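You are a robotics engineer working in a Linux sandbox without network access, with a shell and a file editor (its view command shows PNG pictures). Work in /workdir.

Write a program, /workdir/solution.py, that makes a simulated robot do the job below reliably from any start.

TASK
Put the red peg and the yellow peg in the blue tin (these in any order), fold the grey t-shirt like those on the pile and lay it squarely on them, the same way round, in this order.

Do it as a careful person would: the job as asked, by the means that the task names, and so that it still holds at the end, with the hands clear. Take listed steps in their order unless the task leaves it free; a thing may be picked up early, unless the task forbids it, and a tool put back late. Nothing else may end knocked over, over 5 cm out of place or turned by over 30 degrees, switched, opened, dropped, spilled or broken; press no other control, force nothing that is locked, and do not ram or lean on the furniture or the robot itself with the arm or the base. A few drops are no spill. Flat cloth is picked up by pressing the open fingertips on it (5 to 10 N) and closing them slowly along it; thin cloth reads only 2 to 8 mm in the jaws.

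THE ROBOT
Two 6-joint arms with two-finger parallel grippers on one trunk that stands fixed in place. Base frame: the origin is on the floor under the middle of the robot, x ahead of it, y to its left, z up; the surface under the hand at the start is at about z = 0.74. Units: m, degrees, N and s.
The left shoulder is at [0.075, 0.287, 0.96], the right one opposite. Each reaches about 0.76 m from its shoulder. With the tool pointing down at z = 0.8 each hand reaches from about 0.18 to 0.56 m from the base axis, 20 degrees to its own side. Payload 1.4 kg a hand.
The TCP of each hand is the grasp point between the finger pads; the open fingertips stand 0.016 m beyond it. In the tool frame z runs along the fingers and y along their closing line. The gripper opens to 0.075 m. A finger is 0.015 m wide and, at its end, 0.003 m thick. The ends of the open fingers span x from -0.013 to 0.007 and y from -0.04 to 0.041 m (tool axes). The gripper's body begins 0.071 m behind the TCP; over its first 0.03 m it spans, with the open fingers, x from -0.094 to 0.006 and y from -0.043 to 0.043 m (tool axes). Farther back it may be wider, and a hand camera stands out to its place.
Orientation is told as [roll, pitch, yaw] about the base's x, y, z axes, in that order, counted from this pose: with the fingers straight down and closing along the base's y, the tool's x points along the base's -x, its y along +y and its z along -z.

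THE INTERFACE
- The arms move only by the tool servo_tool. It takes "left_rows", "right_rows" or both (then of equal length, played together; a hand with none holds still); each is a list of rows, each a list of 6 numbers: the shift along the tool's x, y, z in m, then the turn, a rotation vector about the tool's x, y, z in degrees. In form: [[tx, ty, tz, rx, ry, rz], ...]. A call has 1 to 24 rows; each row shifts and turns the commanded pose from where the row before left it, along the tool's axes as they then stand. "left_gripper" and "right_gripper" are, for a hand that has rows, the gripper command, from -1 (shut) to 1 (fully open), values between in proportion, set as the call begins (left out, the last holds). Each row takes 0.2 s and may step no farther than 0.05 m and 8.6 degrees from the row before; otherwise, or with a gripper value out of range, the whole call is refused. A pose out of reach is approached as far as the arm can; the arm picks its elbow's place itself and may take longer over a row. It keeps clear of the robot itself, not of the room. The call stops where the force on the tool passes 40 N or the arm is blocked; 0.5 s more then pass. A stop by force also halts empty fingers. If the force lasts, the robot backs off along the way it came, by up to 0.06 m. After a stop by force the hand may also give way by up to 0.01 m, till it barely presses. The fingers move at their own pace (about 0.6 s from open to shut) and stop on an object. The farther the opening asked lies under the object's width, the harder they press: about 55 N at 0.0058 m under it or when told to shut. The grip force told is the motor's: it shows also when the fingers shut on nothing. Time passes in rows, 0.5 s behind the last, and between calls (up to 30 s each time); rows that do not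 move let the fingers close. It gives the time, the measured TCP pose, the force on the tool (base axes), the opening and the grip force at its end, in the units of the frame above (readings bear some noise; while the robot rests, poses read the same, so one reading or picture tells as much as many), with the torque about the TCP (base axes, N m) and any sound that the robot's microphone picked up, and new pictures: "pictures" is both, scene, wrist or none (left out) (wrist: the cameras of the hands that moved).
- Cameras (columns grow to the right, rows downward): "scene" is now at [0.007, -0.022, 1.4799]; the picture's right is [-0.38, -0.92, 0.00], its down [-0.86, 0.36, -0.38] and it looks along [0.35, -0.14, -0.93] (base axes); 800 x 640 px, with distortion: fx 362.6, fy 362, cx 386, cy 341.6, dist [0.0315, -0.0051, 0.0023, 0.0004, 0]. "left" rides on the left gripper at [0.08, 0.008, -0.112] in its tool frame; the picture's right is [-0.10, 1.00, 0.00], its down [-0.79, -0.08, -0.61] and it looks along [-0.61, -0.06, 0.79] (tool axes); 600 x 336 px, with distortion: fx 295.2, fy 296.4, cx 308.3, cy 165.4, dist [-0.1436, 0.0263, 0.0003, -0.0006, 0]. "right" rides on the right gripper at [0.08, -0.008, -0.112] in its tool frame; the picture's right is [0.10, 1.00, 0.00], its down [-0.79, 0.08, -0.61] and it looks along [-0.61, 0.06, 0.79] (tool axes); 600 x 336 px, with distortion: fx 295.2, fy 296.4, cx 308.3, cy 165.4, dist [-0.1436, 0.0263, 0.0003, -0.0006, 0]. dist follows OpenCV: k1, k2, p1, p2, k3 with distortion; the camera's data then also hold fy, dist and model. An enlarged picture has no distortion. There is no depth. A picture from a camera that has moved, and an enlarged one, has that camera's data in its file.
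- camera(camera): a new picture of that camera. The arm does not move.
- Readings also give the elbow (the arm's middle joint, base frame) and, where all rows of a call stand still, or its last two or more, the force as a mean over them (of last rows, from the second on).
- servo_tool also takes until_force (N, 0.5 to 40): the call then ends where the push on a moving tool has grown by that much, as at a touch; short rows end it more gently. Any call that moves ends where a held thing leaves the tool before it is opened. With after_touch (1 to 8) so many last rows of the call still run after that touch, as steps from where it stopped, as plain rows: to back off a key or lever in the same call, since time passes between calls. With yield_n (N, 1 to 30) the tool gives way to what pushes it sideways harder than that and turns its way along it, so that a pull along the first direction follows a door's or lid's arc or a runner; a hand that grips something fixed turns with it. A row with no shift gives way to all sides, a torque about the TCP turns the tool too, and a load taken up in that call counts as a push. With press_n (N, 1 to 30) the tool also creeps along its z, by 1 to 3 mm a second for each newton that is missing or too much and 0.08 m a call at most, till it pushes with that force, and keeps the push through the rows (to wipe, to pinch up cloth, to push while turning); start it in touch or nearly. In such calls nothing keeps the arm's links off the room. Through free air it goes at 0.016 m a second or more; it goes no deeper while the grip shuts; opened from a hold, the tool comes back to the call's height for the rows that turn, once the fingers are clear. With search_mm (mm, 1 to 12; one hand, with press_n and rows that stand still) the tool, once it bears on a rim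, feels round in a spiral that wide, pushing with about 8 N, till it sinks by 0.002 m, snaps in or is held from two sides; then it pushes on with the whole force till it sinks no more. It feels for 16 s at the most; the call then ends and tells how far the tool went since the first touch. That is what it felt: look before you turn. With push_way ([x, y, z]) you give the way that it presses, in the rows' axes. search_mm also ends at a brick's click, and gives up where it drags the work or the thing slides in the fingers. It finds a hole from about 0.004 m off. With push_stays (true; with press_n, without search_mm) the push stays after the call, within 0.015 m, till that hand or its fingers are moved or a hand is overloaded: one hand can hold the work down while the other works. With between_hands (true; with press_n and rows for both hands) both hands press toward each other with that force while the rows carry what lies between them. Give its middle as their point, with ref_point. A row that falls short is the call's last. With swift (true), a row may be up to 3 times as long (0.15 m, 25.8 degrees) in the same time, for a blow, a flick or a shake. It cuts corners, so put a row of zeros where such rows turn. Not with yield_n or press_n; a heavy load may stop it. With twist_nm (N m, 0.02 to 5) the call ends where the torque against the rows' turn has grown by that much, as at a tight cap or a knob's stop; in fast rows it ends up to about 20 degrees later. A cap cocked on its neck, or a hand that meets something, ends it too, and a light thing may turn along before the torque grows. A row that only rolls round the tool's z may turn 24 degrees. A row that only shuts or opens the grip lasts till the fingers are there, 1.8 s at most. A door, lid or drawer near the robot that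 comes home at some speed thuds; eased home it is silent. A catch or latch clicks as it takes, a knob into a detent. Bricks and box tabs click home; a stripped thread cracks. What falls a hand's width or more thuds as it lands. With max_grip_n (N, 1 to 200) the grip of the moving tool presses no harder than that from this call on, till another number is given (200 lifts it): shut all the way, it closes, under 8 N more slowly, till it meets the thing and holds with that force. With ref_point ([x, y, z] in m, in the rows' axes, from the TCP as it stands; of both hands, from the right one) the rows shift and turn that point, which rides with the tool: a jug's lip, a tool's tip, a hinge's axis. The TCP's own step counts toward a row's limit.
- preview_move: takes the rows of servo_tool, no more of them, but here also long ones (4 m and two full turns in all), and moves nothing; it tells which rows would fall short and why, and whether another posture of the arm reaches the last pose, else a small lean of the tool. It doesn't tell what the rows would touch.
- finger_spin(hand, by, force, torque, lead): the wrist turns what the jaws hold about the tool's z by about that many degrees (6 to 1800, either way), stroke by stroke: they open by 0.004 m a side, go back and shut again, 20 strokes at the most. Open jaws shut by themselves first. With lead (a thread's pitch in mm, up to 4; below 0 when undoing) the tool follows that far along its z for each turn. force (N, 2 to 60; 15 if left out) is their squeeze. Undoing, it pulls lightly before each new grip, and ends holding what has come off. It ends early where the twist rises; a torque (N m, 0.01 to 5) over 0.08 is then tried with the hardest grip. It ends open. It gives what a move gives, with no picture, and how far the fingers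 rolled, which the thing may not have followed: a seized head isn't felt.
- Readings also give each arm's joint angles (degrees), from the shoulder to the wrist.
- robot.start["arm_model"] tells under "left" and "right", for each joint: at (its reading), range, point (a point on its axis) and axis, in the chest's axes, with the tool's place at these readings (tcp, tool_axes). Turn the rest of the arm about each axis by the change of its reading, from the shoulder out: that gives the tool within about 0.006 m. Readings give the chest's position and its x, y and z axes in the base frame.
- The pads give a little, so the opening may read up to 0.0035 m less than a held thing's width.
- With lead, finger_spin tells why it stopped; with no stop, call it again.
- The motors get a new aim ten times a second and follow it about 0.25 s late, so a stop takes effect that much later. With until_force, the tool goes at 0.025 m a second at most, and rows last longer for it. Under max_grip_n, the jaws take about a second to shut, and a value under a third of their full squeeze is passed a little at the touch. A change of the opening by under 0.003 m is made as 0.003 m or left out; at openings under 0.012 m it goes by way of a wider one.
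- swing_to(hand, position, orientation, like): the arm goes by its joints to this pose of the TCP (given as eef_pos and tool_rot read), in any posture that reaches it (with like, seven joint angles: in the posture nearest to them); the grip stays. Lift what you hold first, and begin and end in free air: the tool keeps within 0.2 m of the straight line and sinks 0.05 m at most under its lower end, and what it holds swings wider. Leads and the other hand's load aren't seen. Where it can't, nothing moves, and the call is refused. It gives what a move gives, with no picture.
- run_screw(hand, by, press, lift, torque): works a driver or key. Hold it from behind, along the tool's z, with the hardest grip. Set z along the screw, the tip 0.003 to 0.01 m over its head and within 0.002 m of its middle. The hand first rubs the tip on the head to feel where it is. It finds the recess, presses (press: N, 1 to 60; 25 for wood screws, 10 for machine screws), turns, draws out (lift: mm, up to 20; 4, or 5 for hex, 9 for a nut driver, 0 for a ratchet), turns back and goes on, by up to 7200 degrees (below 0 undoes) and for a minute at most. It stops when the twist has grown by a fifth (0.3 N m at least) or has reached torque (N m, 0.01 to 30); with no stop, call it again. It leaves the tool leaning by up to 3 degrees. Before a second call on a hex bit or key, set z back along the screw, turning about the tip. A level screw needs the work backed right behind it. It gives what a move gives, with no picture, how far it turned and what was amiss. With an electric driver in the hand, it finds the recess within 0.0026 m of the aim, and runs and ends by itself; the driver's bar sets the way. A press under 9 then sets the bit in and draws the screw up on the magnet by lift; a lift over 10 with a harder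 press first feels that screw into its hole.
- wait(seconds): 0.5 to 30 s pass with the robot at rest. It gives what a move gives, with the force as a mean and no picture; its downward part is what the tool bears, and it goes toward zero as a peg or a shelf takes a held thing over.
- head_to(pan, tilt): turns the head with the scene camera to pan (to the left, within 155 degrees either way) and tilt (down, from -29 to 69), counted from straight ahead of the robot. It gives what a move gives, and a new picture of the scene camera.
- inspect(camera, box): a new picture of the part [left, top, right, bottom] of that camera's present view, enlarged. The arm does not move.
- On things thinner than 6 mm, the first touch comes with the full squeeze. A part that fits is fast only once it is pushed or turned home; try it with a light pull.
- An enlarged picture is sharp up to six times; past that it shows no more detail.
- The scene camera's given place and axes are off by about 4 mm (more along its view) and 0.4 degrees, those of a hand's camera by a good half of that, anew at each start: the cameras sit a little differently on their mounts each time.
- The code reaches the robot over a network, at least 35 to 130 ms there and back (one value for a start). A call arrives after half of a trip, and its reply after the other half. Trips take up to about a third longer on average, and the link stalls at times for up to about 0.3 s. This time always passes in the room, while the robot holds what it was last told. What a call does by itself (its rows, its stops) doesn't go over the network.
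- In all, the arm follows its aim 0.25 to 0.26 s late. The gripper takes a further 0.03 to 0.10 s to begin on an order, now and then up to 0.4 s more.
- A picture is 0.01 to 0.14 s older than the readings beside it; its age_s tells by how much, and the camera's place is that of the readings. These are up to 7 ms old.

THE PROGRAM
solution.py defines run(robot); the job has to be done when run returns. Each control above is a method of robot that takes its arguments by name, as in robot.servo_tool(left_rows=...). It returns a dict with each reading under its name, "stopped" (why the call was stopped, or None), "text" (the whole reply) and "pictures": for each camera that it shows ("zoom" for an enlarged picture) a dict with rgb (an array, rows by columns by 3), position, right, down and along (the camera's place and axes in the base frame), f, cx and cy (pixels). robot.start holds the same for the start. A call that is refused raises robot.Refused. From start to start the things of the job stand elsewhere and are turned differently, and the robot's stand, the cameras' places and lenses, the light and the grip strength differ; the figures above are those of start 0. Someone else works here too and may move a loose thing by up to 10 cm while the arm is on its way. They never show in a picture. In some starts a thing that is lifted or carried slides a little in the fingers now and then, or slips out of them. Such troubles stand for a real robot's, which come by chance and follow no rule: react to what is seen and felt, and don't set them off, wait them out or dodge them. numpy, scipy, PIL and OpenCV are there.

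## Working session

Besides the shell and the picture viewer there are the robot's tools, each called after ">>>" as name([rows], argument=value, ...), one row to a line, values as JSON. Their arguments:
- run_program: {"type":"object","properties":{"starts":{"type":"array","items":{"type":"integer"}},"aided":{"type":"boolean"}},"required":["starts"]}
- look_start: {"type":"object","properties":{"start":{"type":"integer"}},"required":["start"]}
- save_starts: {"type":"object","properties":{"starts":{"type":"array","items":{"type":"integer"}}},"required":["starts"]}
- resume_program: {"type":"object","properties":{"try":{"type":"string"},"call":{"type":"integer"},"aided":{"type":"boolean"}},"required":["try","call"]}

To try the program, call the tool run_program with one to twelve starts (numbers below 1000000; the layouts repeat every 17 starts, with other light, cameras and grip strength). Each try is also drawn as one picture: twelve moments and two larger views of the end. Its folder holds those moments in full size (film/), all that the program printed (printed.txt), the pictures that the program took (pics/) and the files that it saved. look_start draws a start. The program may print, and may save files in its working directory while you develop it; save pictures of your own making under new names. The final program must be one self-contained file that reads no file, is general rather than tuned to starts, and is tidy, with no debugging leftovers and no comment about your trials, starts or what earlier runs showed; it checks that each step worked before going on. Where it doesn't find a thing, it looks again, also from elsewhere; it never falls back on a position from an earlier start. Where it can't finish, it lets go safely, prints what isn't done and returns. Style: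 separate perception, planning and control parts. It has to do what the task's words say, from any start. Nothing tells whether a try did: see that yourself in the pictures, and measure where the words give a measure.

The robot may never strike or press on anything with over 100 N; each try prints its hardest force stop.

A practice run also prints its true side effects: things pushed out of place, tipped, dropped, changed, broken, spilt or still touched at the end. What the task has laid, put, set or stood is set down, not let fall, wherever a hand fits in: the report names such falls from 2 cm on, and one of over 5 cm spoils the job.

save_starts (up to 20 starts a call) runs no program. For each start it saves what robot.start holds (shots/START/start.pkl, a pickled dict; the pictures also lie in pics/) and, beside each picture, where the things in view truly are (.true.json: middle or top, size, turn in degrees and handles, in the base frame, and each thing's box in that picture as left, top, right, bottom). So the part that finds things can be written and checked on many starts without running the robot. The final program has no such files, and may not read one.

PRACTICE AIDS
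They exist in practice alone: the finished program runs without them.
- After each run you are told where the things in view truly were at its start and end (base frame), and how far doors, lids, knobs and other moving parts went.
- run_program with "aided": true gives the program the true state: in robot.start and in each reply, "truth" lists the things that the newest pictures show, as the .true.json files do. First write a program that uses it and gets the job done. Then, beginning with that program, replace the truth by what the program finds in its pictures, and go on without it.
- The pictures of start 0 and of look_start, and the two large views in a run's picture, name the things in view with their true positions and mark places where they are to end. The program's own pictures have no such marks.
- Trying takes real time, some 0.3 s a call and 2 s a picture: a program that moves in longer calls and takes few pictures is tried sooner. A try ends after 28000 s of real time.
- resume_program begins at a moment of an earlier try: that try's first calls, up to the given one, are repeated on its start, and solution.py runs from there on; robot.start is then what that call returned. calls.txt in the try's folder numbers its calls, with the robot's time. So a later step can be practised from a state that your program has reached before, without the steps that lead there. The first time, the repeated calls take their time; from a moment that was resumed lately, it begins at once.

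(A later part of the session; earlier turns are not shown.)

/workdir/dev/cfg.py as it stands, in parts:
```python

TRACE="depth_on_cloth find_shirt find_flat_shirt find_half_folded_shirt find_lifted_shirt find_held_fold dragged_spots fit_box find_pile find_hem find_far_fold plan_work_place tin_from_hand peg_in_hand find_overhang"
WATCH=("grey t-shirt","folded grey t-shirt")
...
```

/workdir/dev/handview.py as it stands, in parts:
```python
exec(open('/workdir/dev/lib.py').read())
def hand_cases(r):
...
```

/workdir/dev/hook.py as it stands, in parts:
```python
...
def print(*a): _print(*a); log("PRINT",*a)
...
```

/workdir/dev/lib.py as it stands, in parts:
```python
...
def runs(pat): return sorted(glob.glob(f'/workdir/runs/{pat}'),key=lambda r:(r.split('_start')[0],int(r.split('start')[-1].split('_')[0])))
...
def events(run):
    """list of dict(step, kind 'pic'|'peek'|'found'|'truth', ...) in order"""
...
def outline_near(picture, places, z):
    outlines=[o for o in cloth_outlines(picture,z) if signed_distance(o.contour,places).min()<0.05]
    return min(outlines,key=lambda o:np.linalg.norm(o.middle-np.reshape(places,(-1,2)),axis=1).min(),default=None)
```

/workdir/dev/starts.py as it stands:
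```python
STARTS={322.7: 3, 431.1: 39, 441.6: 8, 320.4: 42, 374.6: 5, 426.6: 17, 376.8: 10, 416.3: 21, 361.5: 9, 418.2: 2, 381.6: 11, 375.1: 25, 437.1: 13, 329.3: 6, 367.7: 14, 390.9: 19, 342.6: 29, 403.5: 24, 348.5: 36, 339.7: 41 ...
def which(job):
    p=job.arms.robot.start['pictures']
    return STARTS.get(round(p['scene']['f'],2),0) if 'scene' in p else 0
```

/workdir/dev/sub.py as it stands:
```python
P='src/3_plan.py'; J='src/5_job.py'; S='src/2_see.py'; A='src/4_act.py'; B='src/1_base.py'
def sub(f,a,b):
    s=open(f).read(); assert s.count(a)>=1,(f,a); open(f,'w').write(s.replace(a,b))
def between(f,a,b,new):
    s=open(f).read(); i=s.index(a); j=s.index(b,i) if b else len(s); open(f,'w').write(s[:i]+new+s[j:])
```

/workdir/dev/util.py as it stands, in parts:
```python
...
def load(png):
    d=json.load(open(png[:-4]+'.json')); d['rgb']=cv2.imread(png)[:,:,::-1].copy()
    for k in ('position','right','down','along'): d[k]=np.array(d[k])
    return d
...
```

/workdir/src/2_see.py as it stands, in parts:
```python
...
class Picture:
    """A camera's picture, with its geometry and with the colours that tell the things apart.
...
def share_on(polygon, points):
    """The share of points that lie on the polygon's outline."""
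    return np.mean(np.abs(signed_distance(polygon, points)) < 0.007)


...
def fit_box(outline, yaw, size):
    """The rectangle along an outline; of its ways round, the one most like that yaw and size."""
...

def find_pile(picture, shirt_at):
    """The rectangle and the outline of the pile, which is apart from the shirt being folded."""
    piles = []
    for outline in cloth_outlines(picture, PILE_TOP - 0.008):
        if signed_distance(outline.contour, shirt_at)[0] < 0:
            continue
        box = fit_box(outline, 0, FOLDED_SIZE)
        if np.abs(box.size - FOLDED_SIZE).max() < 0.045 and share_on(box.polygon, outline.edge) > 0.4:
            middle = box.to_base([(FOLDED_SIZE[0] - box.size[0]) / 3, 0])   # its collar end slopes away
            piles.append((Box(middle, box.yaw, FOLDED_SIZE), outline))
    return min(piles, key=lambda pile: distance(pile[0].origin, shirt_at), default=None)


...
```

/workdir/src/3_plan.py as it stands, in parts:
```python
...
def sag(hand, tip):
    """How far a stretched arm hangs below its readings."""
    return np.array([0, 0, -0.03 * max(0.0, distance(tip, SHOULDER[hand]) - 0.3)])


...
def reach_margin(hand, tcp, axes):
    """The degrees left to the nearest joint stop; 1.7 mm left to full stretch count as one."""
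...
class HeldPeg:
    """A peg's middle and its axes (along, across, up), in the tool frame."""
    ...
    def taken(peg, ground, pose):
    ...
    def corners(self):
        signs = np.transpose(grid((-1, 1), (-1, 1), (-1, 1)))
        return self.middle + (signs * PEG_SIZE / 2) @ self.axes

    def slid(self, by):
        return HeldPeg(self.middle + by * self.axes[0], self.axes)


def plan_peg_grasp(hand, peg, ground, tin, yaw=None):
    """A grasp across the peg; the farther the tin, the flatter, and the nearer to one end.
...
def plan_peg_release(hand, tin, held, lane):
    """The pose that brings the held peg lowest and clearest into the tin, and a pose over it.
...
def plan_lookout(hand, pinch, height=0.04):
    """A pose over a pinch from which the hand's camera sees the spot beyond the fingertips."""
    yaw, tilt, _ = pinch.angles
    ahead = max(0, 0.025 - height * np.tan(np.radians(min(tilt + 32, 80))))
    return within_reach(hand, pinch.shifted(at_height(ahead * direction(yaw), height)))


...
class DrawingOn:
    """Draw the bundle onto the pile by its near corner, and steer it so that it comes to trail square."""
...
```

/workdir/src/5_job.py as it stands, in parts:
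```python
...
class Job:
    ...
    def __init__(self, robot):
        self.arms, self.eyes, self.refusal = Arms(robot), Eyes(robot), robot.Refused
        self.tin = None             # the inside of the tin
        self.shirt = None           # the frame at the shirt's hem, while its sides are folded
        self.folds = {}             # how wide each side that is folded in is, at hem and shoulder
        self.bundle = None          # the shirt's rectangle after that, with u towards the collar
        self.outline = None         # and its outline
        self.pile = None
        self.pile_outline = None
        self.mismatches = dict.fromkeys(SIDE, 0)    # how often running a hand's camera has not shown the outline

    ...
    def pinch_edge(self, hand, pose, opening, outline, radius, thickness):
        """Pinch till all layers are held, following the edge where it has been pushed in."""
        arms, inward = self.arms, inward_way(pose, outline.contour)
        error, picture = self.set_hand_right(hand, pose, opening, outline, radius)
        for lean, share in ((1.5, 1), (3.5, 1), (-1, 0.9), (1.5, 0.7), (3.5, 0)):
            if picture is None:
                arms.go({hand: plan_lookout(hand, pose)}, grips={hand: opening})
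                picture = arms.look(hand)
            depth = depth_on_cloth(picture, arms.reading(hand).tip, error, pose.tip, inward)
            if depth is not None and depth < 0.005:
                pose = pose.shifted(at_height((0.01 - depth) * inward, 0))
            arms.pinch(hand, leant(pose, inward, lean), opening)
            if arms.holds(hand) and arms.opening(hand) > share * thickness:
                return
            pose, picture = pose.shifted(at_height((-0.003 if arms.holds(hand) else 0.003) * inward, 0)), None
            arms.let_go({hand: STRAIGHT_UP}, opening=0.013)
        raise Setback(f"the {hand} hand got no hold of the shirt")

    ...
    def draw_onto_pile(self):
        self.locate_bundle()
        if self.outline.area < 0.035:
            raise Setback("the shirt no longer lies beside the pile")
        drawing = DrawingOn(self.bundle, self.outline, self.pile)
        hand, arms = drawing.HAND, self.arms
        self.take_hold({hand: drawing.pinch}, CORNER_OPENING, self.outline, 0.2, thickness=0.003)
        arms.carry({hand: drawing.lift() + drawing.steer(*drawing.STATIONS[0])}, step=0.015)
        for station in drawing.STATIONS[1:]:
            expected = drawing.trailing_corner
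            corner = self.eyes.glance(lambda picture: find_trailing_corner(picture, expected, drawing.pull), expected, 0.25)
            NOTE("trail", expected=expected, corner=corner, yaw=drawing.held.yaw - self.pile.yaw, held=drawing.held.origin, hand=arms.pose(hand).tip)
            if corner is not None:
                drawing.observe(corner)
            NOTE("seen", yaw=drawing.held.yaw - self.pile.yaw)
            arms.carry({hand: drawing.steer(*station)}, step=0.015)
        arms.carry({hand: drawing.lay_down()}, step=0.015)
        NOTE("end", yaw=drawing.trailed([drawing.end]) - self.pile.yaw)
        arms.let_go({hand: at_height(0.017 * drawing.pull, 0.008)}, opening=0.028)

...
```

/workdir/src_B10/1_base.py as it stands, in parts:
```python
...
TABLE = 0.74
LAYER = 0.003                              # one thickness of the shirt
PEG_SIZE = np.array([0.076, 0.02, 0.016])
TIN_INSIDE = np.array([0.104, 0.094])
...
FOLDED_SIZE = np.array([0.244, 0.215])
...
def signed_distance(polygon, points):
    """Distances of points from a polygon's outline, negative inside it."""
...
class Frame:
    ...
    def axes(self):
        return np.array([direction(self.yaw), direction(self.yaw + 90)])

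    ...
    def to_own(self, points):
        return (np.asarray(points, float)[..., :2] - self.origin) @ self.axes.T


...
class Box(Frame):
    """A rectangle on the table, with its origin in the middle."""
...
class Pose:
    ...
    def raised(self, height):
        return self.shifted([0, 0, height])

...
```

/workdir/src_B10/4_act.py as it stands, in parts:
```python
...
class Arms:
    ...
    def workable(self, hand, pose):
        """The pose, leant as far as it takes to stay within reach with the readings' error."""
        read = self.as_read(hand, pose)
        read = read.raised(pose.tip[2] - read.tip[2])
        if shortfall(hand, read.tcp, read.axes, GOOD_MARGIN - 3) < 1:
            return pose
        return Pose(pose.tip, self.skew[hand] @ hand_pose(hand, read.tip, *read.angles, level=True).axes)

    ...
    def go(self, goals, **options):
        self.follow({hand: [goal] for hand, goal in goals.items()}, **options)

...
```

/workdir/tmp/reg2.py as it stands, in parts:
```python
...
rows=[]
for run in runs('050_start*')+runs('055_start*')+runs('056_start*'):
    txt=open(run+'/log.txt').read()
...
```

```bash
cd /workdir && python - <<'EOF'
exec(open('dev/sub.py').read())
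sub(J,"arms.go({hand: plan_lookout(hand, pose)}, grips={hand: opening})","arms.go({hand: arms.workable(hand, plan_lookout(hand, pose))}, grips={hand: opening})")
EOF
cp dev/cfg_plain.py dev/cfg.py; cat > tmp/neat.py <<'EOF'
exec(open('/workdir/dev/lib.py').read())
for r in runs('055_start*')+runs('056_start*')+runs('057_start*')+runs('058*'):
    E=[e for e in events(r) if e['cam']=='zoom' and e['step'] in('5','6','7') and any(f.startswith('fit_box') for f in e['found']) and any(f.startswith('find_shirt') for f in e['found'])]
    out=[]
    for e in (E[:1]+E[-1:]):
        m=re.search(r'fit_box: Box\(\[([^\]]*)\],([-\d.]+)',' '.join(e['found'])); c=np.array(m[1].split(),float)
        o=outline_near(Picture(load(e['file'])),c,TABLE+3*LAYER)
        if o is None or o.area>0.07: continue
        b=fit_box(o,float(m[2]),FOLDED_SIZE); d=signed_distance(b.polygon,o.edge)
        out.append(f"size {np.round(b.size*1000)} share {share_on(b.polygon,o.edge):.2f} out {d.max()*1000:.0f} in {-d.min()*1000:.0f}")
    print(r.split('/')[-1].replace('_start',':').ljust(8),' | '.join(out))
EOF
python tmp/neat.py
```

```text
055:1    size [247. 211.] share 1.00 out 3 in 3 | size [236. 215.] share 1.00 out 5 in 7
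055:3    size [252. 215.] share 1.00 out 4 in 6 | size [247. 224.] share 0.94 out 8 in 11
055:6    
055:9    
055:10   size [247. 212.] share 1.00 out 3 in 3 | size [241. 218.] share 1.00 out 6 in 6
055:11   size [242. 205.] share 1.00 out 1 in 4 | size [238. 204.] share 0.97 out 14 in 5
055:13   size [246. 208.] share 1.00 out 2 in 5 | size [242. 209.] share 1.00 out 5 in 6
055:14   size [248. 203.] share 1.00 out 4 in 4 | size [332. 208.] share 0.99 out 8 in 1
055:15   size [248. 210.] share 1.00 out 5 in 4 | size [246. 219.] share 0.96 out 10 in 9
055:16   size [241. 215.] share 0.99 out 6 in 7 | size [235. 225.] share 0.88 out 10 in 13
055:25   size [246. 211.] share 1.00 out 3 in 6 | size [240. 210.] share 0.99 out 8 in 6
055:41   size [233. 206.] share 1.00 out 6 in 5 | size [234. 207.] share 0.93 out 18 in 6
056:3    size [252. 214.] share 1.00 out 5 in 3 | size [250. 217.] share 1.00 out 5 in 4
056:6    
056:9    size [243. 212.] share 1.00 out 4 in 6 | size [237. 214.] share 1.00 out 4 in 5
056:12   size [238. 206.] share 1.00 out 2 in 5 | size [231. 207.] share 0.98 out 9 in 5
056:14   size [242. 209.] share 1.00 out 4 in 4 | size [239. 215.] share 1.00 out 5 in 5
056:19   size [253. 210.] share 0.99 out 10 in 6 | size [245. 213.] share 0.96 out 9 in 8
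056:20   size [245. 205.] share 1.00 out 3 in 7 | size [240. 206.] share 0.98 out 8 in 7
056:23   size [239. 198.] share 0.96 out 3 in 9 | size [237. 201.] share 0.94 out 14 in 13
056:26   size [252. 211.] share 0.98 out 8 in 8 | size [243. 210.] share 0.88 out 10 in 11
056:29   size [248. 209.] share 1.00 out 5 in 7 | size [239. 215.] share 0.90 out 11 in 12
056:31   size [251. 209.] share 1.00 out 5 in 6 | size [250. 219.] share 0.93 out 6 in 11
056:33   size [241. 200.] share 1.00 out 5 in 4 | size [235. 207.] share 1.00 out 5 in 7
057:6    size [247. 211.] share 1.00 out 6 in 4 | size [246. 211.] share 0.99 out 7 in 7
057:102  size [243. 216.] share 1.00 out 3 in 5 | size [242. 218.] share 1.00 out 5 in 7
057:103  size [243. 213.] share 0.95 out 10 in 6 | size [236. 215.] share 0.89 out 9 in 10
057:104  size [245. 212.] share 0.97 out 7 in 11 | size [239. 213.] share 0.87 out 12 in 10
057:106  size [238. 223.] share 0.92 out 10 in 14 | size [239. 221.] share 0.93 out 8 in 9
057:107  size [202. 199.] share 0.75 out 18 in 24 | size [252. 204.] share 0.65 out 20 in 26
057:109  size [250. 216.] share 0.89 out 9 in 12 | size [244. 209.] share 0.96 out 8 in 5
057:110  size [243. 216.] share 1.00 out 6 in 7 | size [238. 215.] share 0.97 out 10 in 6
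057:111  size [240. 216.] share 1.00 out 2 in 5 | size [234. 214.] share 1.00 out 4 in 7
057:112  size [245. 213.] share 0.97 out 4 in 10 | size [236. 214.] share 0.99 out 7 in 6
057:113  size [240. 211.] share 1.00 out 3 in 4 | size [239. 212.] share 1.00 out 5 in 7
057:115  size [241. 220.] share 0.90 out 11 in 14 | size [238. 214.] share 0.90 out 15 in 7
058:107  
```

```bash
cd /workdir && python - <<'EOF'
exec(open('dev/sub.py').read())
sub(S,'''def find_pile(picture, shirt_at):''','''def is_neat(bundle, outline):
    return np.abs(bundle.size - FOLDED_SIZE).max() < 0.025 and share_on(bundle.polygon, outline.edge) > 0.8


def find_pile(picture, shirt_at):''')
sub(J,'''        drawing = DrawingOn(self.bundle, self.outline, self.pile)
''','''        self.folded_neatly = is_neat(self.bundle, self.outline)
        drawing = DrawingOn(self.bundle, self.outline, self.pile)
''')
sub(J,'''        self.pile = None
''','''        self.folded_neatly = True
        self.pile = None
''')
open(J,'a').write('''    if not job.folded_neatly:
        print("Not done: the shirt lies on the pile, but it is not folded neatly.")
''')
EOF
tail -12 src/5_job.py; for s in 115 113; do awk '/^== 1/{exit} 1' runs/057_start$s/log.txt | grep -v "^      T" | cut -c1-170 | grep -v "wait\|inspe\|camer"; done; cat dev/cfg_peg.py; cat dev/pegs.py
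```

```text
                ("lay it squarely on the pile", self.lies_on_pile, self.draw_onto_pile))


def run(robot):
    job = Job(robot)
    steps = job.steps()
    for index, step in enumerate(steps):
        if not job.attempt(*step):
            print(f"Not done: {'; '.join(name for name, _, _ in steps[index:])}.")
            return
    if not job.folded_neatly:
        print("Not done: the shirt lies on the pile, but it is not folded neatly.")
== 0 put the red peg in the tin; after call 0; tin=None shirt=None bundle=None pile=None
  1    5.2 servo l23 [0.251 0.42  0.984] [20. 10.  0.] F[2. 1. 2.] w75.0 g0 r23 [ 0.07  -0.568  0.965] [-88.   9.  -1.] F[-1.  0.  0.] w75.0 g0 
      d l[ 1.  0. -1.] r[ 0.  2. -0.]
  2    6.4 head_ pic:scene 
  7   11.3 servo l17 [0.31  0.141 0.791] [-22.  17.  -1.] F[ 0. -0.  1.] w40.0 g0 
      d l[-4. -1.  3.]
 10   13.6 servo l3 [0.307 0.145 0.763] [-22.  14.   0.] F[-2.  0.  0.] w40.0 g0 
      d l[ 1.  1. -0.]
 11   15.0 servo l4 [0.307 0.145 0.745] [-24.  14.   0.] F[-1.  0.  1.] w40.0 g0 P 
      d l[ 1.  0. -2.]
 12   16.0 servo l2 [0.308 0.144 0.744] [-24.  14.   0.] F[-1. -0.  2.] w40.0 g0 P 
 13   16.8 servo l1 [0.309 0.144 0.746] [-24.  15.   0.] F[ 2. -1. -1.] w40.0 g0 
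      d l[ 1. -0. -2.]
 14   17.8 servo l1 [0.309 0.144 0.747] [-24.  15.   0.] F[ 1. -1. -0.] w14.1 g59 
 15   22.5 servo l20 [0.576 0.17  0.822] [ 4. 40. -0.] F[-3.  0.  0.] w13.9 g59 
      d l[-4. -5.  0.]
   > peg_in_hand: -0.0016678908925509758
   > tin_from_hand: Box([0.6961 0.1906],6.9,[0.104 0.094])
 18   26.3 servo l9 [0.702 0.21  0.823] [ 7. 44. -1.] F[-5.  1.  0.] w13.9 g59 
      d l[9. 4. 6.]
 20   28.1 servo l1 [0.693 0.208 0.816] [ 6. 42.  0.] F[ 3. -0.  0.] w13.9 g59 
      d l[ 0.  1. -1.]
 21   29.5 servo l4 [0.682 0.205 0.775] [ 5. 41.  0.] F[-0. -0.  2.] w13.9 g59 
      d l[-6. -1. -0.]
 23   31.4 servo l1 [0.688 0.206 0.775] [ 5. 42.  0.] F[ 0. -0.  2.] w13.9 g59 
      d l[-0. -0. -1.]
 24   32.3 servo l1 [0.693 0.205 0.778] [ 5. 43. -0.] F[-6.  0.  1.] w26.0 g0 
 25   35.3 servo l12 [0.577 0.178 0.853] [ 4. 40.  0.] F[ 3. -1. -0.] w26.0 g0 
      d l[-4.  3. -8.]
 26   39.5 servo l18 [0.248 0.418 0.985] [21. 11. -0.] F[ 1. -1. -1.] w26.0 g0 
      d l[-2. -2. -0.]
== 0 put the red peg in the tin; after call 0; tin=None shirt=None bundle=None pile=None
  1    4.2 servo l18 [0.252 0.421 0.984] [21. 10.  1.] F[-0.  0. -1.] w74.9 g0 r18 [ 0.07  -0.567  0.965] [-89.   9.  -0.] F[ 0.  0. -1.] w74.9 g0 
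      d l[ 2.  1. -1.] r[-0.  3. -0.]
  2    5.3 head_ pic:scene 
  7   10.7 servo l18 [0.343 0.123 0.793] [58. 35.  0.] F[-2.  0.  1.] w40.0 g0 
      d l[-9. -6.  4.]
 10   13.1 servo l3 [0.36  0.134 0.764] [63. 36.  0.] F[-2.  2.  1.] w40.0 g0 
      d l[ 1.  1. -0.]
 11   14.5 servo l4 [0.36  0.132 0.744] [63. 36. -0.] F[0. 1. 1.] w40.0 g0 P 
      d l[ 1. -1. -4.]
 12   15.5 servo l2 [0.361 0.133 0.741] [63. 36. -0.] F[-1.  0.  1.] w40.0 g0 P 
 13   16.3 servo l1 [0.361 0.133 0.742] [63. 36. -0.] F[ 1. -2.  1.] w40.0 g0 
      d l[ 0.  0. -3.]
 14   17.3 servo l1 [0.361 0.133 0.742] [64. 36. -0.] F[-1.  1. -0.] w16.9 g50 
 15   21.5 servo l17 [0.609 0.163 0.823] [17. 50.  0.] F[-2.  2.  1.] w16.9 g50 
      d l[-3.  5.  5.]
   > peg_in_hand: -0.0060914215264060295
   > tin_from_hand: Box([0.7318 0.1998],19.1,[0.104 0.094])
 18   25.4 servo l9 [0.729 0.21  0.813] [17. 55. -1.] F[-6.  1.  0.] w16.9 g50 
      d l[ 4. -4.  4.]
 20   27.3 servo l1 [0.72  0.216 0.799] [16. 53.  1.] F[ 6. -0. -2.] w16.9 g50 
      d l[ -5.   1. -10.]
 21   28.5 servo l3 [0.721 0.213 0.775] [16. 54.  0.] F[-2.  0.  2.] w16.9 g50 
      d l[1. 0. 7.]
 23   30.4 servo l1 [0.719 0.212 0.767] [16. 54.  0.] F[-0. -0.  1.] w16.9 g50 
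      d l[-1. -0. -0.]
 24   31.4 servo l1 [0.719 0.212 0.766] [16. 54. -0.] F[2. 0. 2.] w29.1 g0 
 25   34.6 servo l13 [0.615 0.155 0.854] [15. 50.  0.] F[ 4. -0. -1.] w29.1 g0 
      d l[ 4. -3. -4.]
 26   38.8 servo l18 [0.245 0.42  0.989] [21. 10.  0.] F[-0.  0. -0.] w29.1 g0 
      d l[-5. -0.  4.]

TRACE="tin_from_hand peg_in_hand"
WATCH=("red peg","yellow peg","peg tin")
STEPS=range(2)
V={}
def SETUP(job): pass
def FINISH(job): job.eyes.close_up(job.tin.origin,0.12)
def plain(v):
    if isinstance(v,dict): return {k:plain(x) for k,x in v.items()}
    if isinstance(v,Frame): return (*np.round(v.origin,4).tolist(),round(float(v.yaw),2))
    if isinstance(v,Pose): return (*np.round(v.tip,4).tolist(),*np.round(v.angles,1).tolist())
    if isinstance(v,np.ndarray): return np.round(v,4).tolist()
    if isinstance(v,(tuple,list)): return [plain(x) for x in v]
    if isinstance(v,(np.floating,float)): return round(float(v),4)
    return v
def NOTE(name,**info): log("NOTE",repr(dict(name=name,**plain(info))))
def PEGPEEK(job,name,held,tin,goal,shoot=True):
    r=job.arms.robot
    if shoot: job.arms.look("left")
    read=job.arms.reading("left")
    log("PEG",repr(dict(name=name,**plain(dict(read=read,goal=goal,tin=tin,mid=read.tcp+read.axes@held.middle,along=read.axes@held.axes[0],gmid=goal.tcp+goal.axes@held.middle,held=held.middle,haxes=held.axes)),truth=[t for t in r.last.get("truth",[]) if t["name"] in WATCH])))
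exec(open('/workdir/dev/lib.py').read())
for r in runs(sys.argv[1]):
    col='red peg'
    for l in open(r+'/log.txt'):
        if l.startswith('== 1'): col='yellow peg'
        if 'peg_in_hand' in l: slid=l.split(':')[1].strip()[:7]
        if not l.startswith('PEG'): continue
        d=eval(l[4:]); T={t['name']:t for t in d['truth']}
        if 'peg tin' in T: tin=T['peg tin']
        if col not in T: print(name(r),col[0],d['name'],'no truth'); continue
        p=np.array(T[col]['centre']); tt=np.array(tin.get('top') or tin['centre'])
        F=Frame(np.zeros(2),d['read'][3])
        bel=F.to_own(np.array(d['mid'][:2])-d['tin'][:2]); tru=F.to_own(p[:2]-tt[:2]); goal=F.to_own(np.array(d['gmid'][:2])-d['tin'][:2])
        print(f"{name(r):>3} {col[0]} {d['name']:8s} far {distance(tt,SHOULDER['left']):.2f} goal {np.round(goal*1000)} read {np.round(bel*1000)} true {np.round(tru*1000)} err {np.round((tru-bel)*1000)} z {d['gmid'][2]:.3f} {d['mid'][2]:.3f} {p[2]:.3f} tilt {d['read'][4]:.0f} pegpitch {np.degrees(np.arcsin(d['along'][2])):.0f} T {T[col].get('tilt')} yawerr {wrap(T[col]['yaw']-heading(d['along']),180):.0f} vs tin {wrap(T[col]['yaw']-tin['yaw']-90,90):.0f}",'slid '+slid if d['name']=='taken' else '')
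```

```bash
cd /workdir && cat > tmp/pr.py <<'EOF'
exec(open('/workdir/dev/lib.py').read())
tin=Box(np.array([0.6961,0.1906]),6.9,TIN_INSIDE); peg=Box(np.array([0.319,0.139]),-24,PEG_SIZE[:2])
g=plan_peg_grasp('left',peg,TABLE,tin); print(g.tip,g.angles)
held=HeldPeg.taken(peg,TABLE,g.raised(0.001)).slid(-0.0017)
r,a=plan_peg_release('left',tin,held,1); print(r.tip,r.angles,'mid',r.tcp+r.axes@held.middle,'lowest',(r.tcp+held.corners@r.axes.T)[:,2].min(),reach_margin('left',a.tcp,a.axes))
print(tin.to_own(r.tcp+held.corners@r.axes.T), (r.tcp+held.corners@r.axes.T)[:,2])
print(sag('left',r.tip),sag('left',g.tip))
EOF
python tmp/pr.py; python dev/pegs.py '054_start*' | grep release | cut -c1-150
```

```text
[0.313 0.141 0.743] [-24.  22.  -4.]
[0.687 0.205 0.761] [ 5.241 42.    -0.   ] mid [0.691 0.206 0.769] lowest 0.748 17.763757465715813
[[-0.036  0.007]
 [-0.042  0.006]
 [-0.037  0.027]
 [-0.042  0.026]
 [ 0.035  0.007]
 [ 0.03   0.006]
 [ 0.035  0.026]
 [ 0.029  0.026]] [0.748 0.763 0.749 0.764 0.774 0.789 0.775 0.79 ]
[ 0.    0.   -0.01] [ 0.  0. -0.]
  3 r release  far 0.60 goal [-4. 16.] read [-3. 15.] true [-1. 22.] err [2. 7.] z 0.760 0.774 0.770 tilt 34 pegpitch 5 T 5 yawerr -0 vs tin 4 
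  3 y release  far 0.60 goal [ -4. -16.] read [ -2. -17.] true [ 3. -9.] err [5. 8.] z 0.760 0.772 0.766 tilt 34 pegpitch 6 T 5 yawerr -1 vs tin 4 
  5 r release  far 0.54 goal [-4. 16.] read [-7. 16.] true [-9. 16.] err [-3. -1.] z 0.770 0.777 0.771 tilt 21 pegpitch 21 T 21 yawerr -1 vs tin -3 
  5 y release  far 0.54 goal [ -4. -16.] read [ -3. -16.] true [ -3. -11.] err [-1.  5.] z 0.757 0.765 0.759 tilt 22 pegpitch 2 T 2 yawerr -0 vs tin 4
  8 r release  far 0.75 goal [-20.   4.] read [-18.   4.] true [-16.  -6.] err [  2. -10.] z 0.777 0.794 0.784 tilt 62 pegpitch 26 T 27 yawerr 4 vs ti
  8 y release  far 0.75 goal [-16.  -4.] read [-17.  -5.] true [-13. -15.] err [  4. -11.] z 0.781 0.793 0.779 tilt 64 pegpitch 28 T 28 yawerr 3 vs ti
 10 r release  far 0.58 goal [-4. 16.] read [-4. 15.] true [-1. 16.] err [3. 1.] z 0.770 0.779 0.779 tilt 32 pegpitch 22 T 22 yawerr -0 vs tin 1 
 10 y release  far 0.58 goal [ -4. -16.] read [ -5. -17.] true [ -2. -11.] err [3. 5.] z 0.760 0.767 0.767 tilt 30 pegpitch 6 T 7 yawerr -0 vs tin 1 
 11 r release  far 0.68 goal [-4. 16.] read [-6. 17.] true [ 2. 23.] err [7. 6.] z 0.768 0.778 0.783 tilt 55 pegpitch 19 T 21 yawerr -4 vs tin -3 
 11 y release  far 0.68 goal [ -4. -16.] read [ -4. -17.] true [ 6. -9.] err [9. 8.] z 0.771 0.780 0.784 tilt 60 pegpitch 24 T 25 yawerr -3 vs tin -2 
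 14 r release  far 0.58 goal [-4. 16.] read [-5. 16.] true [-1. 20.] err [3. 4.] z 0.760 0.766 0.766 tilt 30 pegpitch 6 T 7 yawerr -4 vs tin 0 
 14 y release  far 0.58 goal [ -4. -16.] read [ -4. -15.] true [  2. -11.] err [6. 4.] z 0.762 0.769 0.766 tilt 34 pegpitch 10 T 11 yawerr -1 vs tin 3
 16 r release  far 0.57 goal [-4. 16.] read [-2. 16.] true [-4. 19.] err [-2.  3.] z 0.761 0.775 0.767 tilt 30 pegpitch 8 T 7 yawerr -0 vs tin 0 
 16 y release  far 0.57 goal [ -4. -16.] read [ -4. -15.] true [ -5. -10.] err [-1.  5.] z 0.763 0.773 0.765 tilt 34 pegpitch 11 T 10 yawerr 0 vs tin 
 22 r release  far 0.54 goal [-4. 16.] read [-4. 16.] true [-7. 14.] err [-3. -2.] z 0.770 0.778 0.771 tilt 22 pegpitch 22 T 21 yawerr -1 vs tin 3 
 22 y release  far 0.54 goal [ -4. -16.] read [ -1. -15.] true [ -0. -13.] err [0. 2.] z 0.757 0.769 0.766 tilt 23 pegpitch 3 T 3 yawerr -0 vs tin 4 
 25 r release  far 0.75 goal [-20.   4.] read [-22.   4.] true [-14.  -3.] err [ 8. -6.] z 0.782 0.790 0.777 tilt 64 pegpitch 27 T 28 yawerr 1 vs tin 
 25 y release  far 0.75 goal [-20.  -4.] read [-18.  -5.] true [-11.  -9.] err [ 8. -5.] z 0.780 0.796 0.785 tilt 65 pegpitch 28 T 29 yawerr 1 vs tin 
 28 r release  far 0.68 goal [-4. 16.] read [-6. 17.] true [-14.  26.] err [-8.  8.] z 0.766 0.778 0.782 tilt 51 pegpitch 15 T 17 yawerr -3 vs tin -3 
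 28 y release  far 0.68 goal [ -4. -16.] read [ -4. -16.] true [-5. -8.] err [-1.  8.] z 0.769 0.776 0.778 tilt 56 pegpitch 20 T 21 yawerr -2 vs tin -
 39 r release  far 0.54 goal [-4. 16.] read [-3. 16.] true [-5. 14.] err [-3. -1.] z 0.771 0.779 0.770 tilt 24 pegpitch 24 T 24 yawerr -1 vs tin -2 
 39 y release  far 0.54 goal [ -4. -16.] read [ -1. -15.] true [ -3. -10.] err [-2.  4.] z 0.759 0.769 0.765 tilt 23 pegpitch 5 T 4 yawerr -0 vs tin 0
 42 r release  far 0.75 goal [-20.   4.] read [-22.   3.] true [-18.  -2.] err [ 4. -5.] z 0.777 0.785 0.775 tilt 62 pegpitch 25 T 26 yawerr 1 vs tin 
 42 y release  far 0.75 goal [-20.  -4.] read [-19.  -4.] true [-13. -10.] err [ 6. -6.] z 0.777 0.792 0.784 tilt 62 pegpitch 26 T 27 yawerr 2 vs tin 
```

```bash
cd /workdir; ls; wc -l src/*.py; cat dev/mk.sh; cat dev/cfg.py
```

```text
__pycache__
dev
pics
runs
shots
solution.py
src
src_A
src_A2
src_B
src_B10
src_B2
src_B3
src_B4
src_B5
src_B6
src_B7
src_B8
src_B9
start0
tmp
  194 src/1_base.py
  561 src/2_see.py
  553 src/3_plan.py
  203 src/4_act.py
  347 src/5_job.py
 1858 total
cd /workdir
if [ "$1" = final ]; then cat src/[1-5]_*.py > solution.py; else cat src/[1-5]_*.py dev/starts.py dev/cfg.py dev/hook.py > solution.py; fi
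python -m py_compile solution.py

TRACE="depth_on_cloth find_shirt find_flat_shirt find_half_folded_shirt find_lifted_shirt find_held_fold dragged_spots fit_box find_pile find_hem find_far_fold plan_work_place tin_from_hand peg_in_hand find_overhang"
WATCH=("grey t-shirt","folded grey t-shirt")
STEPS=range(8)
V={}
ORDER=[0,12,39,8, 4,22,36,7, 5,17,2,24]
def SETUP(job): pass
def FINISH(job): job.pile and job.eyes.close_up(job.pile.origin,0.28)
def plain(v):
    if isinstance(v,dict): return {k:plain(x) for k,x in v.items()}
    if isinstance(v,Frame): return (*np.round(v.origin,4).tolist(),round(float(v.yaw),2))
    if isinstance(v,Pose): return (*np.round(v.tip,4).tolist(),*np.round(v.angles,1).tolist())
    if isinstance(v,np.ndarray): return np.round(v,4).tolist()
    if isinstance(v,(tuple,list)): return [plain(x) for x in v]
    if isinstance(v,(np.floating,float)): return round(float(v),4)
    return v
def NOTE(name,**info): log("NOTE",repr(dict(name=name,**plain(info))))
def PEEK(job,name,place,radius,info):
    job.eyes.close_up(place,radius); n=job.arms.robot.n
    log("PEEK",repr(dict(name=name,call=n,**plain(info),pose={h:plain(job.arms.pose(h)) for h in SIDE},w={h:job.arms.opening(h) for h in SIDE})))
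def PEGPEEK(*a): pass
```

```bash
cd /workdir; cat src/5_job.py
```

```text
# ======================================================================================
# The job
# ======================================================================================

class Job:
    """The steps of the job. Each has a test, which looks, and an action, which is done till the test is met."""

    PEG_HAND = "left"

    def __init__(self, robot):
        self.arms, self.eyes, self.refusal = Arms(robot), Eyes(robot), robot.Refused
        self.tin = None             # the inside of the tin
        self.shirt = None           # the frame at the shirt's hem, while its sides are folded
        self.folds = {}             # how wide each side that is folded in is, at hem and shoulder
        self.bundle = None          # the shirt's rectangle after that, with u towards the collar
        self.outline = None         # and its outline
        self.folded_neatly = True
        self.pile = None
        self.pile_outline = None
        self.mismatches = dict.fromkeys(SIDE, 0)    # how often running a hand's camera has not shown the outline

    def survey(self, name, finder, place=None, radius=0.35):
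        self.arms.park()
        return self.eyes.find(name, finder, place, radius)

    # ------------------------------------------------------------------------ pegs

    def locate_tin(self):
        rough = self.tin or self.survey("blue tin", find_tin)
        self.tin = self.survey("blue tin", find_tin, rough.origin, 0.22)

    def peg_is_stowed(self, colour):
        self.locate_tin()
        return peg_is_in_tin(self.eyes.close_up(self.tin.origin, 0.15), colour, self.tin)

    def stow_peg(self, colour, lane):
        self.set_peg_down(colour, self.pick_peg(colour), lane)

    def locate_peg(self, colour):
        """The peg and the height at which it lies: with an end on the tin's rim, or on the table."""
        ground = TIN_RIM - 0.012
        peg = self.eyes.glance(lambda picture: find_peg(picture, colour, ground), self.tin.origin, 0.15)
        if peg is not None and signed_distance(self.tin.polygon, peg.origin)[0] < 0.005:
            return peg, ground
        between = (self.tin.origin + [0.2, 0.1]) / 2
        return self.survey(colour + " peg", lambda picture: find_peg(picture, colour), between), TABLE

    def pick_peg(self, colour):
        hand, arms = self.PEG_HAND, self.arms
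        peg, ground = self.locate_peg(colour)
        grasp = plan_peg_grasp(hand, peg, ground, self.tin)
        for _ in range(3):
            arms.travel({hand: grasp.raised(0.045)}, height=ground + 0.07, grips={hand: 0.04})
            peg = find_peg(arms.look(hand), colour, ground)
            if peg is None:
                raise Setback("it is not under the hand")
            aimed, grasp = grasp, plan_peg_grasp(hand, peg, ground, self.tin, grasp.angles[0])
            if distance(grasp.tip, aimed.tip) < 0.025 and np.linalg.norm(aimed.turn_to(grasp)) < 25:
                break
        arms.go({hand: grasp.raised(0.02)}, rest=1)
        if ground == TABLE:
            arms.touch_down(hand, grasp, 3)
            if arms.pose(hand).tip[2] > TABLE + 0.02:
                raise Setback("a finger came down on something")
            arms.error[hand][2] += TABLE - arms.pose(hand).tip[2]
            grasp = arms.pose(hand).raised(0.004)
        arms.go({hand: grasp})
        arms.stay([hand], grips={hand: 0})
        if arms.opening(hand) < 0.005:
            raise Setback("the fingers missed it")
        return HeldPeg.taken(peg, ground, arms.pose(hand))

    def set_peg_down(self, colour, held, lane):
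        hand, arms = self.PEG_HAND, self.arms
        tin = self.tin
        for _ in range(3):
            lookout = plan_tin_lookout(hand, tin, plan_peg_release(hand, tin, held, lane)[0])
            arms.travel({hand: lookout}, height=lookout.tip[2], step=0.03)
            picture, read = arms.look(hand), arms.reading(hand)
            if arms.opening(hand) < 0.005:
                raise Setback("it slipped out of the fingers")
            slid = peg_in_hand(picture, colour, read.tcp + read.axes @ held.middle, held.axes @ read.axes.T)
            PEGPEEK(self, 'taken', held, tin, lookout, False)
            held = held.slid(slid)
            seen = tin_from_hand(picture, read.tip, tin)
            if seen is None:
                raise Setback("the tin is not ahead of the hand")
            tin, moved = seen, distance(seen.origin, tin.origin) > 0.035
            if not moved:
                break
        arms.error[hand][:2] = 0
        release, above = plan_peg_release(hand, tin, held, lane)
        arms.go({hand: above}, step=0.015)
        arms.settle({hand: above}, at_rest=True)
        PEGPEEK(self, 'above', held, tin, release)
        arms.go({hand: release}, step=0.012)
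        arms.settle({hand: release}, at_rest=True)
        PEGPEEK(self, 'release', held, tin, release)
        arms.stay([hand], grips={hand: arms.opening(hand) + 0.012})
        arms.follow({hand: [above.shifted(-0.012 * above.axes[:, 2]), lookout.raised(0.04)]}, step=0.015)

    # ------------------------------------------------------------------------ folding

    def set_hand_right(self, hand, pose, opening, outline, radius):
        """Find the hand's error by where its camera shows the outline from over the pose; return the picture too.

        An outline that fresh surveys keep confirming need match less and less well.
        """
        arms = self.arms
        for height in (0.04, 0.08):
            arms.travel({hand: plan_lookout(hand, pose, height)}, grips={hand: opening})
            picture = arms.look(hand)
            error = hand_error(picture, arms.reading(hand).tip, outline, radius, 0.55 * 0.7 ** self.mismatches[hand])
            if error is not None:
                arms.correct(hand, error)
                self.mismatches[hand] = 0
                return error, picture
        self.mismatches[hand] += 1
        raise Setback("the shirt is not where it was seen")

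    def pinch_edge(self, hand, pose, opening, outline, radius, thickness):
        """Pinch till all layers are held, following the edge where it has been pushed in."""
        arms, inward = self.arms, inward_way(pose, outline.contour)
        error, picture = self.set_hand_right(hand, pose, opening, outline, radius)
        for lean, share in ((1.5, 1), (3.5, 1), (-1, 0.9), (1.5, 0.7), (3.5, 0)):
            if picture is None:
                arms.go({hand: arms.workable(hand, plan_lookout(hand, pose))}, grips={hand: opening})
                picture = arms.look(hand)
            depth = depth_on_cloth(picture, arms.reading(hand).tip, error, pose.tip, inward)
            if depth is not None and depth < 0.005:
                pose = pose.shifted(at_height((0.01 - depth) * inward, 0))
            arms.pinch(hand, leant(pose, inward, lean), opening)
            if arms.holds(hand) and arms.opening(hand) > share * thickness:
                return
            pose, picture = pose.shifted(at_height((-0.003 if arms.holds(hand) else 0.003) * inward, 0)), None
            arms.let_go({hand: STRAIGHT_UP}, opening=0.013)
        raise Setback(f"the {hand} hand got no hold of the shirt")

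    def take_hold(self, pinches, opening, outline, radius, thickness=0.0014):
        for hand, pose in pinches.items():
            self.pinch_edge(hand, pose, opening, outline, radius, thickness)

    def carry_together(self, paths, outward, lifted_by=None, step=0.02):
        """Carry cloth with both hands; lifted_by are the paths before, if these take it over a fold.

        If one hand loses it, the other lays it out flat again; but on the latter half of the
        way over, where it falls over by itself, the other goes on alone.
        """
        arms = self.arms
        try:
            arms.carry(paths, step)
        except Slip:
            for hand in filter(arms.holds, SIDE):
                arms.let_go({OTHER[hand]: STRAIGHT_UP})
                reached = nearest_on(paths[hand], arms.pose(hand))
                if lifted_by and reached >= len(paths[hand]) // 2:
                    return arms.carry({hand: paths[hand][reached:]}, step)
                back = paths[hand][:reached][::-1] + lifted_by[hand][-1:] if lifted_by else [arms.pose(hand)]
                arms.carry({hand: back + [plan_laying_out(hand, back[-1], outward)]})
            raise

    def draw_in(self, hands, inward, excess_in, place, radius):
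        """Draw a laid flap over till its fold is in line; excess_in tells from a picture how far it isn't."""
        for _ in range(2):
            excess = self.eyes.glance(excess_in, place, radius)
            if excess is None or max(excess) < 0.004 or not all(map(self.arms.holds, hands)):
                return
            with suppress(Slip):
                self.arms.carry(plan_drawing_in(self.arms.poses(), inward, dict(zip(hands, excess))))

    def has_sides_in(self, count):
        middle = self.shirt and self.shirt.to_base([SHIRT_LENGTH / 2, 0])
        self.outline = self.survey("shirt", find_shirt, middle, 0.42)
        return folds_made(self.outline) >= count

    def fold_side(self, side, outline, place, widths):
        """Drag the shirt to place by a side, and fold that in till it is that wide at hem and shoulder."""
        arms, outward = self.arms, SIDE[side] * place.axes[1]
        middle = place.to_base([SHIRT_LENGTH / 2, 0])
        pinches = plan_side_pinches(self.shirt, side)
        self.take_hold(pinches, SIDE_OPENING, outline, 0.4)
        spots, drag = pinched_spots(self.shirt, side, pinches), plan_side_drag(self.shirt, place, side, pinches)
        self.shirt = place
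        self.carry_together(drag, outward)
        seen = self.eyes.glance(lambda picture: find_lifted_shirt(picture, place, side, self.folds), middle, 0.38)
        if seen is not None:
            self.shirt, spots = seen, dragged_spots(seen, side, spots, arms.poses())
        over = plan_side_fold(self.shirt, side, spots, widths)
        self.carry_together(over, outward, drag)

        def excess_in(picture):
            held = find_held_fold(picture, self.shirt, side, {**self.folds, side: widths})
            return None if held is None else held - widths

        self.draw_in(SIDE_HOLDS[side], -outward, excess_in, middle, 0.38)
        arms.let_go({side: at_height(-0.03 * outward, 0.003), OTHER[side]: at_height(-0.015 * outward, 0.006)})

    def fold_left_side(self):
        self.shirt, outline = self.survey("flat shirt", find_flat_shirt, self.outline.middle, 0.4)
        self.fold_side("left", outline, plan_work_place(self.shirt, self.tin), np.full(2, HALF_WIDTH))

    def fold_right_side(self):
        self.shirt, outline, self.folds["left"] = self.survey(
            "half-folded shirt", lambda picture: find_half_folded_shirt(picture, self.shirt), self.outline.middle, 0.38)
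        self.fold_side("right", outline, plan_straightening(self.shirt), plan_right_widths(self.folds["left"]))

    def locate_pile(self):
        def finder(picture):
            return find_pile(picture, self.outline.middle)

        rough = self.pile or self.survey("pile", finder)[0]
        self.pile, self.pile_outline = self.survey("pile", finder, rough.origin, 0.28)

    def locate_shirt(self, place, radius, z):
        self.outline = self.survey("shirt", lambda picture: find_shirt(picture, z, self.pile_outline), place, radius)

    def has_shoulders_over(self):
        if self.pile is None:
            self.locate_pile()
        self.locate_shirt(self.outline.middle, 0.36, TABLE + 2 * LAYER)
        done = folds_made(self.outline) == 3
        self.bundle = fit_box(self.outline, 180, FOLDED_SIZE) if done else fit_box(self.outline, 0, STRIP_SIZE)
        return done

    def fold_shoulders_over(self):
        """Fold the shoulders onto the hem; while they are out of reach, slide the strip nearer instead."""
        stroke = plan_pull_nearer(self.bundle, self.outline)
        if stroke is not None:
            return self.arms.push_along(stroke, FULL_OPENING, force=6, step=0.009)
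        fold = ShoulderFold(self.bundle, self.outline)
        self.take_hold(fold.pinches, SHOULDER_OPENING, self.outline, 0.25, thickness=0.0022)
        lift, expected, away = fold.lift(), fold.hem_when_lifted(), fold.lane.axes[0]
        for part in (slice(0, 1), slice(1, None)):      # a poor hold shows before much is lifted
            self.carry_together({hand: path[part] for hand, path in lift.items()}, away, step=0.025)
        hem = self.eyes.glance(lambda picture: find_hem(picture, expected), expected.to_base([0.05, 0]), 0.2) or expected
        NOTE("lifted", hem=hem, hands=self.arms.poses())
        self.carry_together(fold.over(hem), away, lift, step=0.025)

        def excess_in(picture):
            ends = find_far_fold(picture, hem)
            return None if ends is None else ends - fold.LENGTH

        self.draw_in(SIDE, -hem.axes[0], excess_in, hem.to_base([fold.LENGTH / 2, 0]), 0.25)
        self.arms.let_go({hand: at_height(-0.04 * hem.axes[0], 0.003) for hand in SIDE})

    # ------------------------------------------------------------------------ onto the pile

    def locate_bundle(self):
        self.locate_shirt(self.bundle.origin, 0.28, TABLE + 3 * LAYER)
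        self.bundle = fit_box(self.outline, self.bundle.yaw, FOLDED_SIZE)

    def lies_like_pile(self):
        self.locate_bundle()
        return abs(wrap(self.pile.yaw - self.bundle.yaw)) < 15

    def turn_round(self):
        """Turn the bundle on the table by up to a good quarter turn, with both hands pressed on it."""
        bundle = self.bundle
        turn = wrap(self.pile.yaw - bundle.yaw)
        goal = Box(np.array([0.43, -0.06]), bundle.yaw + turn / np.ceil(abs(turn) / 110), bundle.size)
        self.bundle = Box(goal.origin, (bundle.yaw + goal.yaw) / 2, bundle.size)    # should the stroke be cut short
        self.arms.push_along(plan_turning_stroke(bundle, goal), 0.04)
        self.bundle = goal

    def lies_beside_pile(self):
        self.locate_bundle()
        if distance(self.bundle.origin, self.pile.origin) > 0.4:
            self.locate_pile()
        return distance(self.bundle.origin, plan_place_beside(self.pile).origin) < 0.03

    def slide_beside_pile(self):
        bundle, self.bundle = self.bundle, plan_place_beside(self.pile)
        self.arms.push_along(plan_slide("right", bundle, self.bundle), 0.04, force=7, step=0.009)

    def lies_on_pile(self):
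        return self.survey("pile", lambda picture: find_overhang(picture, self.pile), self.pile.to_base([0.1, 0.1]), 0.42) < 0.025

    def draw_onto_pile(self):
        self.locate_bundle()
        if self.outline.area < 0.035:
            raise Setback("the shirt no longer lies beside the pile")
        self.folded_neatly = is_neat(self.bundle, self.outline)
        drawing = DrawingOn(self.bundle, self.outline, self.pile)
        hand, arms = drawing.HAND, self.arms
        self.take_hold({hand: drawing.pinch}, CORNER_OPENING, self.outline, 0.2, thickness=0.003)
        arms.carry({hand: drawing.lift() + drawing.steer(*drawing.STATIONS[0])}, step=0.015)
        for station in drawing.STATIONS[1:]:
            expected = drawing.trailing_corner
            corner = self.eyes.glance(lambda picture: find_trailing_corner(picture, expected, drawing.pull), expected, 0.25)
            NOTE("trail", expected=expected, corner=corner, yaw=drawing.held.yaw - self.pile.yaw, held=drawing.held.origin, hand=arms.pose(hand).tip)
            if corner is not None:
                drawing.observe(corner)
            NOTE("seen", yaw=drawing.held.yaw - self.pile.yaw)
            arms.carry({hand: drawing.steer(*station)}, step=0.015)
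        arms.carry({hand: drawing.lay_down()}, step=0.015)
        NOTE("end", yaw=drawing.trailed([drawing.end]) - self.pile.yaw)
        arms.let_go({hand: at_height(0.017 * drawing.pull, 0.008)}, opening=0.028)

    # ------------------------------------------------------------------------ all of it

    def make_safe(self):
        """Set down what the hands hold, let go of it and park."""
        arms = self.arms
        for hand in SIDE:
            with suppress(Setback, self.refusal):
                pose = arms.pose(hand)
                if arms.holds(hand) and arms.opening(hand) < 0.024:
                    arms.go({hand: pose.raised(min(0, TABLE + 0.02 - pose.tip[2]))}, until_force=15)
            with suppress(Setback, self.refusal):
                if arms.opening(hand) < 0.03 or pose.tip[2] < TRAVEL_HEIGHT:
                    arms.let_go({hand: STRAIGHT_UP}, opening=min(arms.opening(hand) + 0.016, FULL_OPENING))
        with suppress(Setback, self.refusal):
            arms.park()

    def attempt(self, name, is_done, action):
        """Do a step till its test is met, beginning it afresh after a setback; tell whether it got done."""
        for tries_left in range(6, -1, -1):
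            try:
                if is_done():
                    return True
                if tries_left:
                    action()
            except (Setback, self.refusal) as setback:
                print(f"While trying to {name}: {setback}.")
                self.make_safe()
        return False

    def steps(self):
        return (("put the red peg in the tin", lambda: self.peg_is_stowed("red"), lambda: self.stow_peg("red", 1)),
                ("put the yellow peg in the tin", lambda: self.peg_is_stowed("yellow"), lambda: self.stow_peg("yellow", -1)),
                ("fold the shirt's left side in", lambda: self.has_sides_in(1), self.fold_left_side),
                ("fold its right side in", lambda: self.has_sides_in(2), self.fold_right_side),
                ("fold its shoulders over", self.has_shoulders_over, self.fold_shoulders_over),
                ("turn it round", self.lies_like_pile, self.turn_round),
                ("bring it beside the pile", self.lies_beside_pile, self.slide_beside_pile),
                ("lay it squarely on the pile", self.lies_on_pile, self.draw_onto_pile))


def run(robot):
    job = Job(robot)
    steps = job.steps()
    for index, step in enumerate(steps):
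        if not job.attempt(*step):
            print(f"Not done: {'; '.join(name for name, _, _ in steps[index:])}.")
            return
    if not job.folded_neatly:
        print("Not done: the shirt lies on the pile, but it is not folded neatly.")
```

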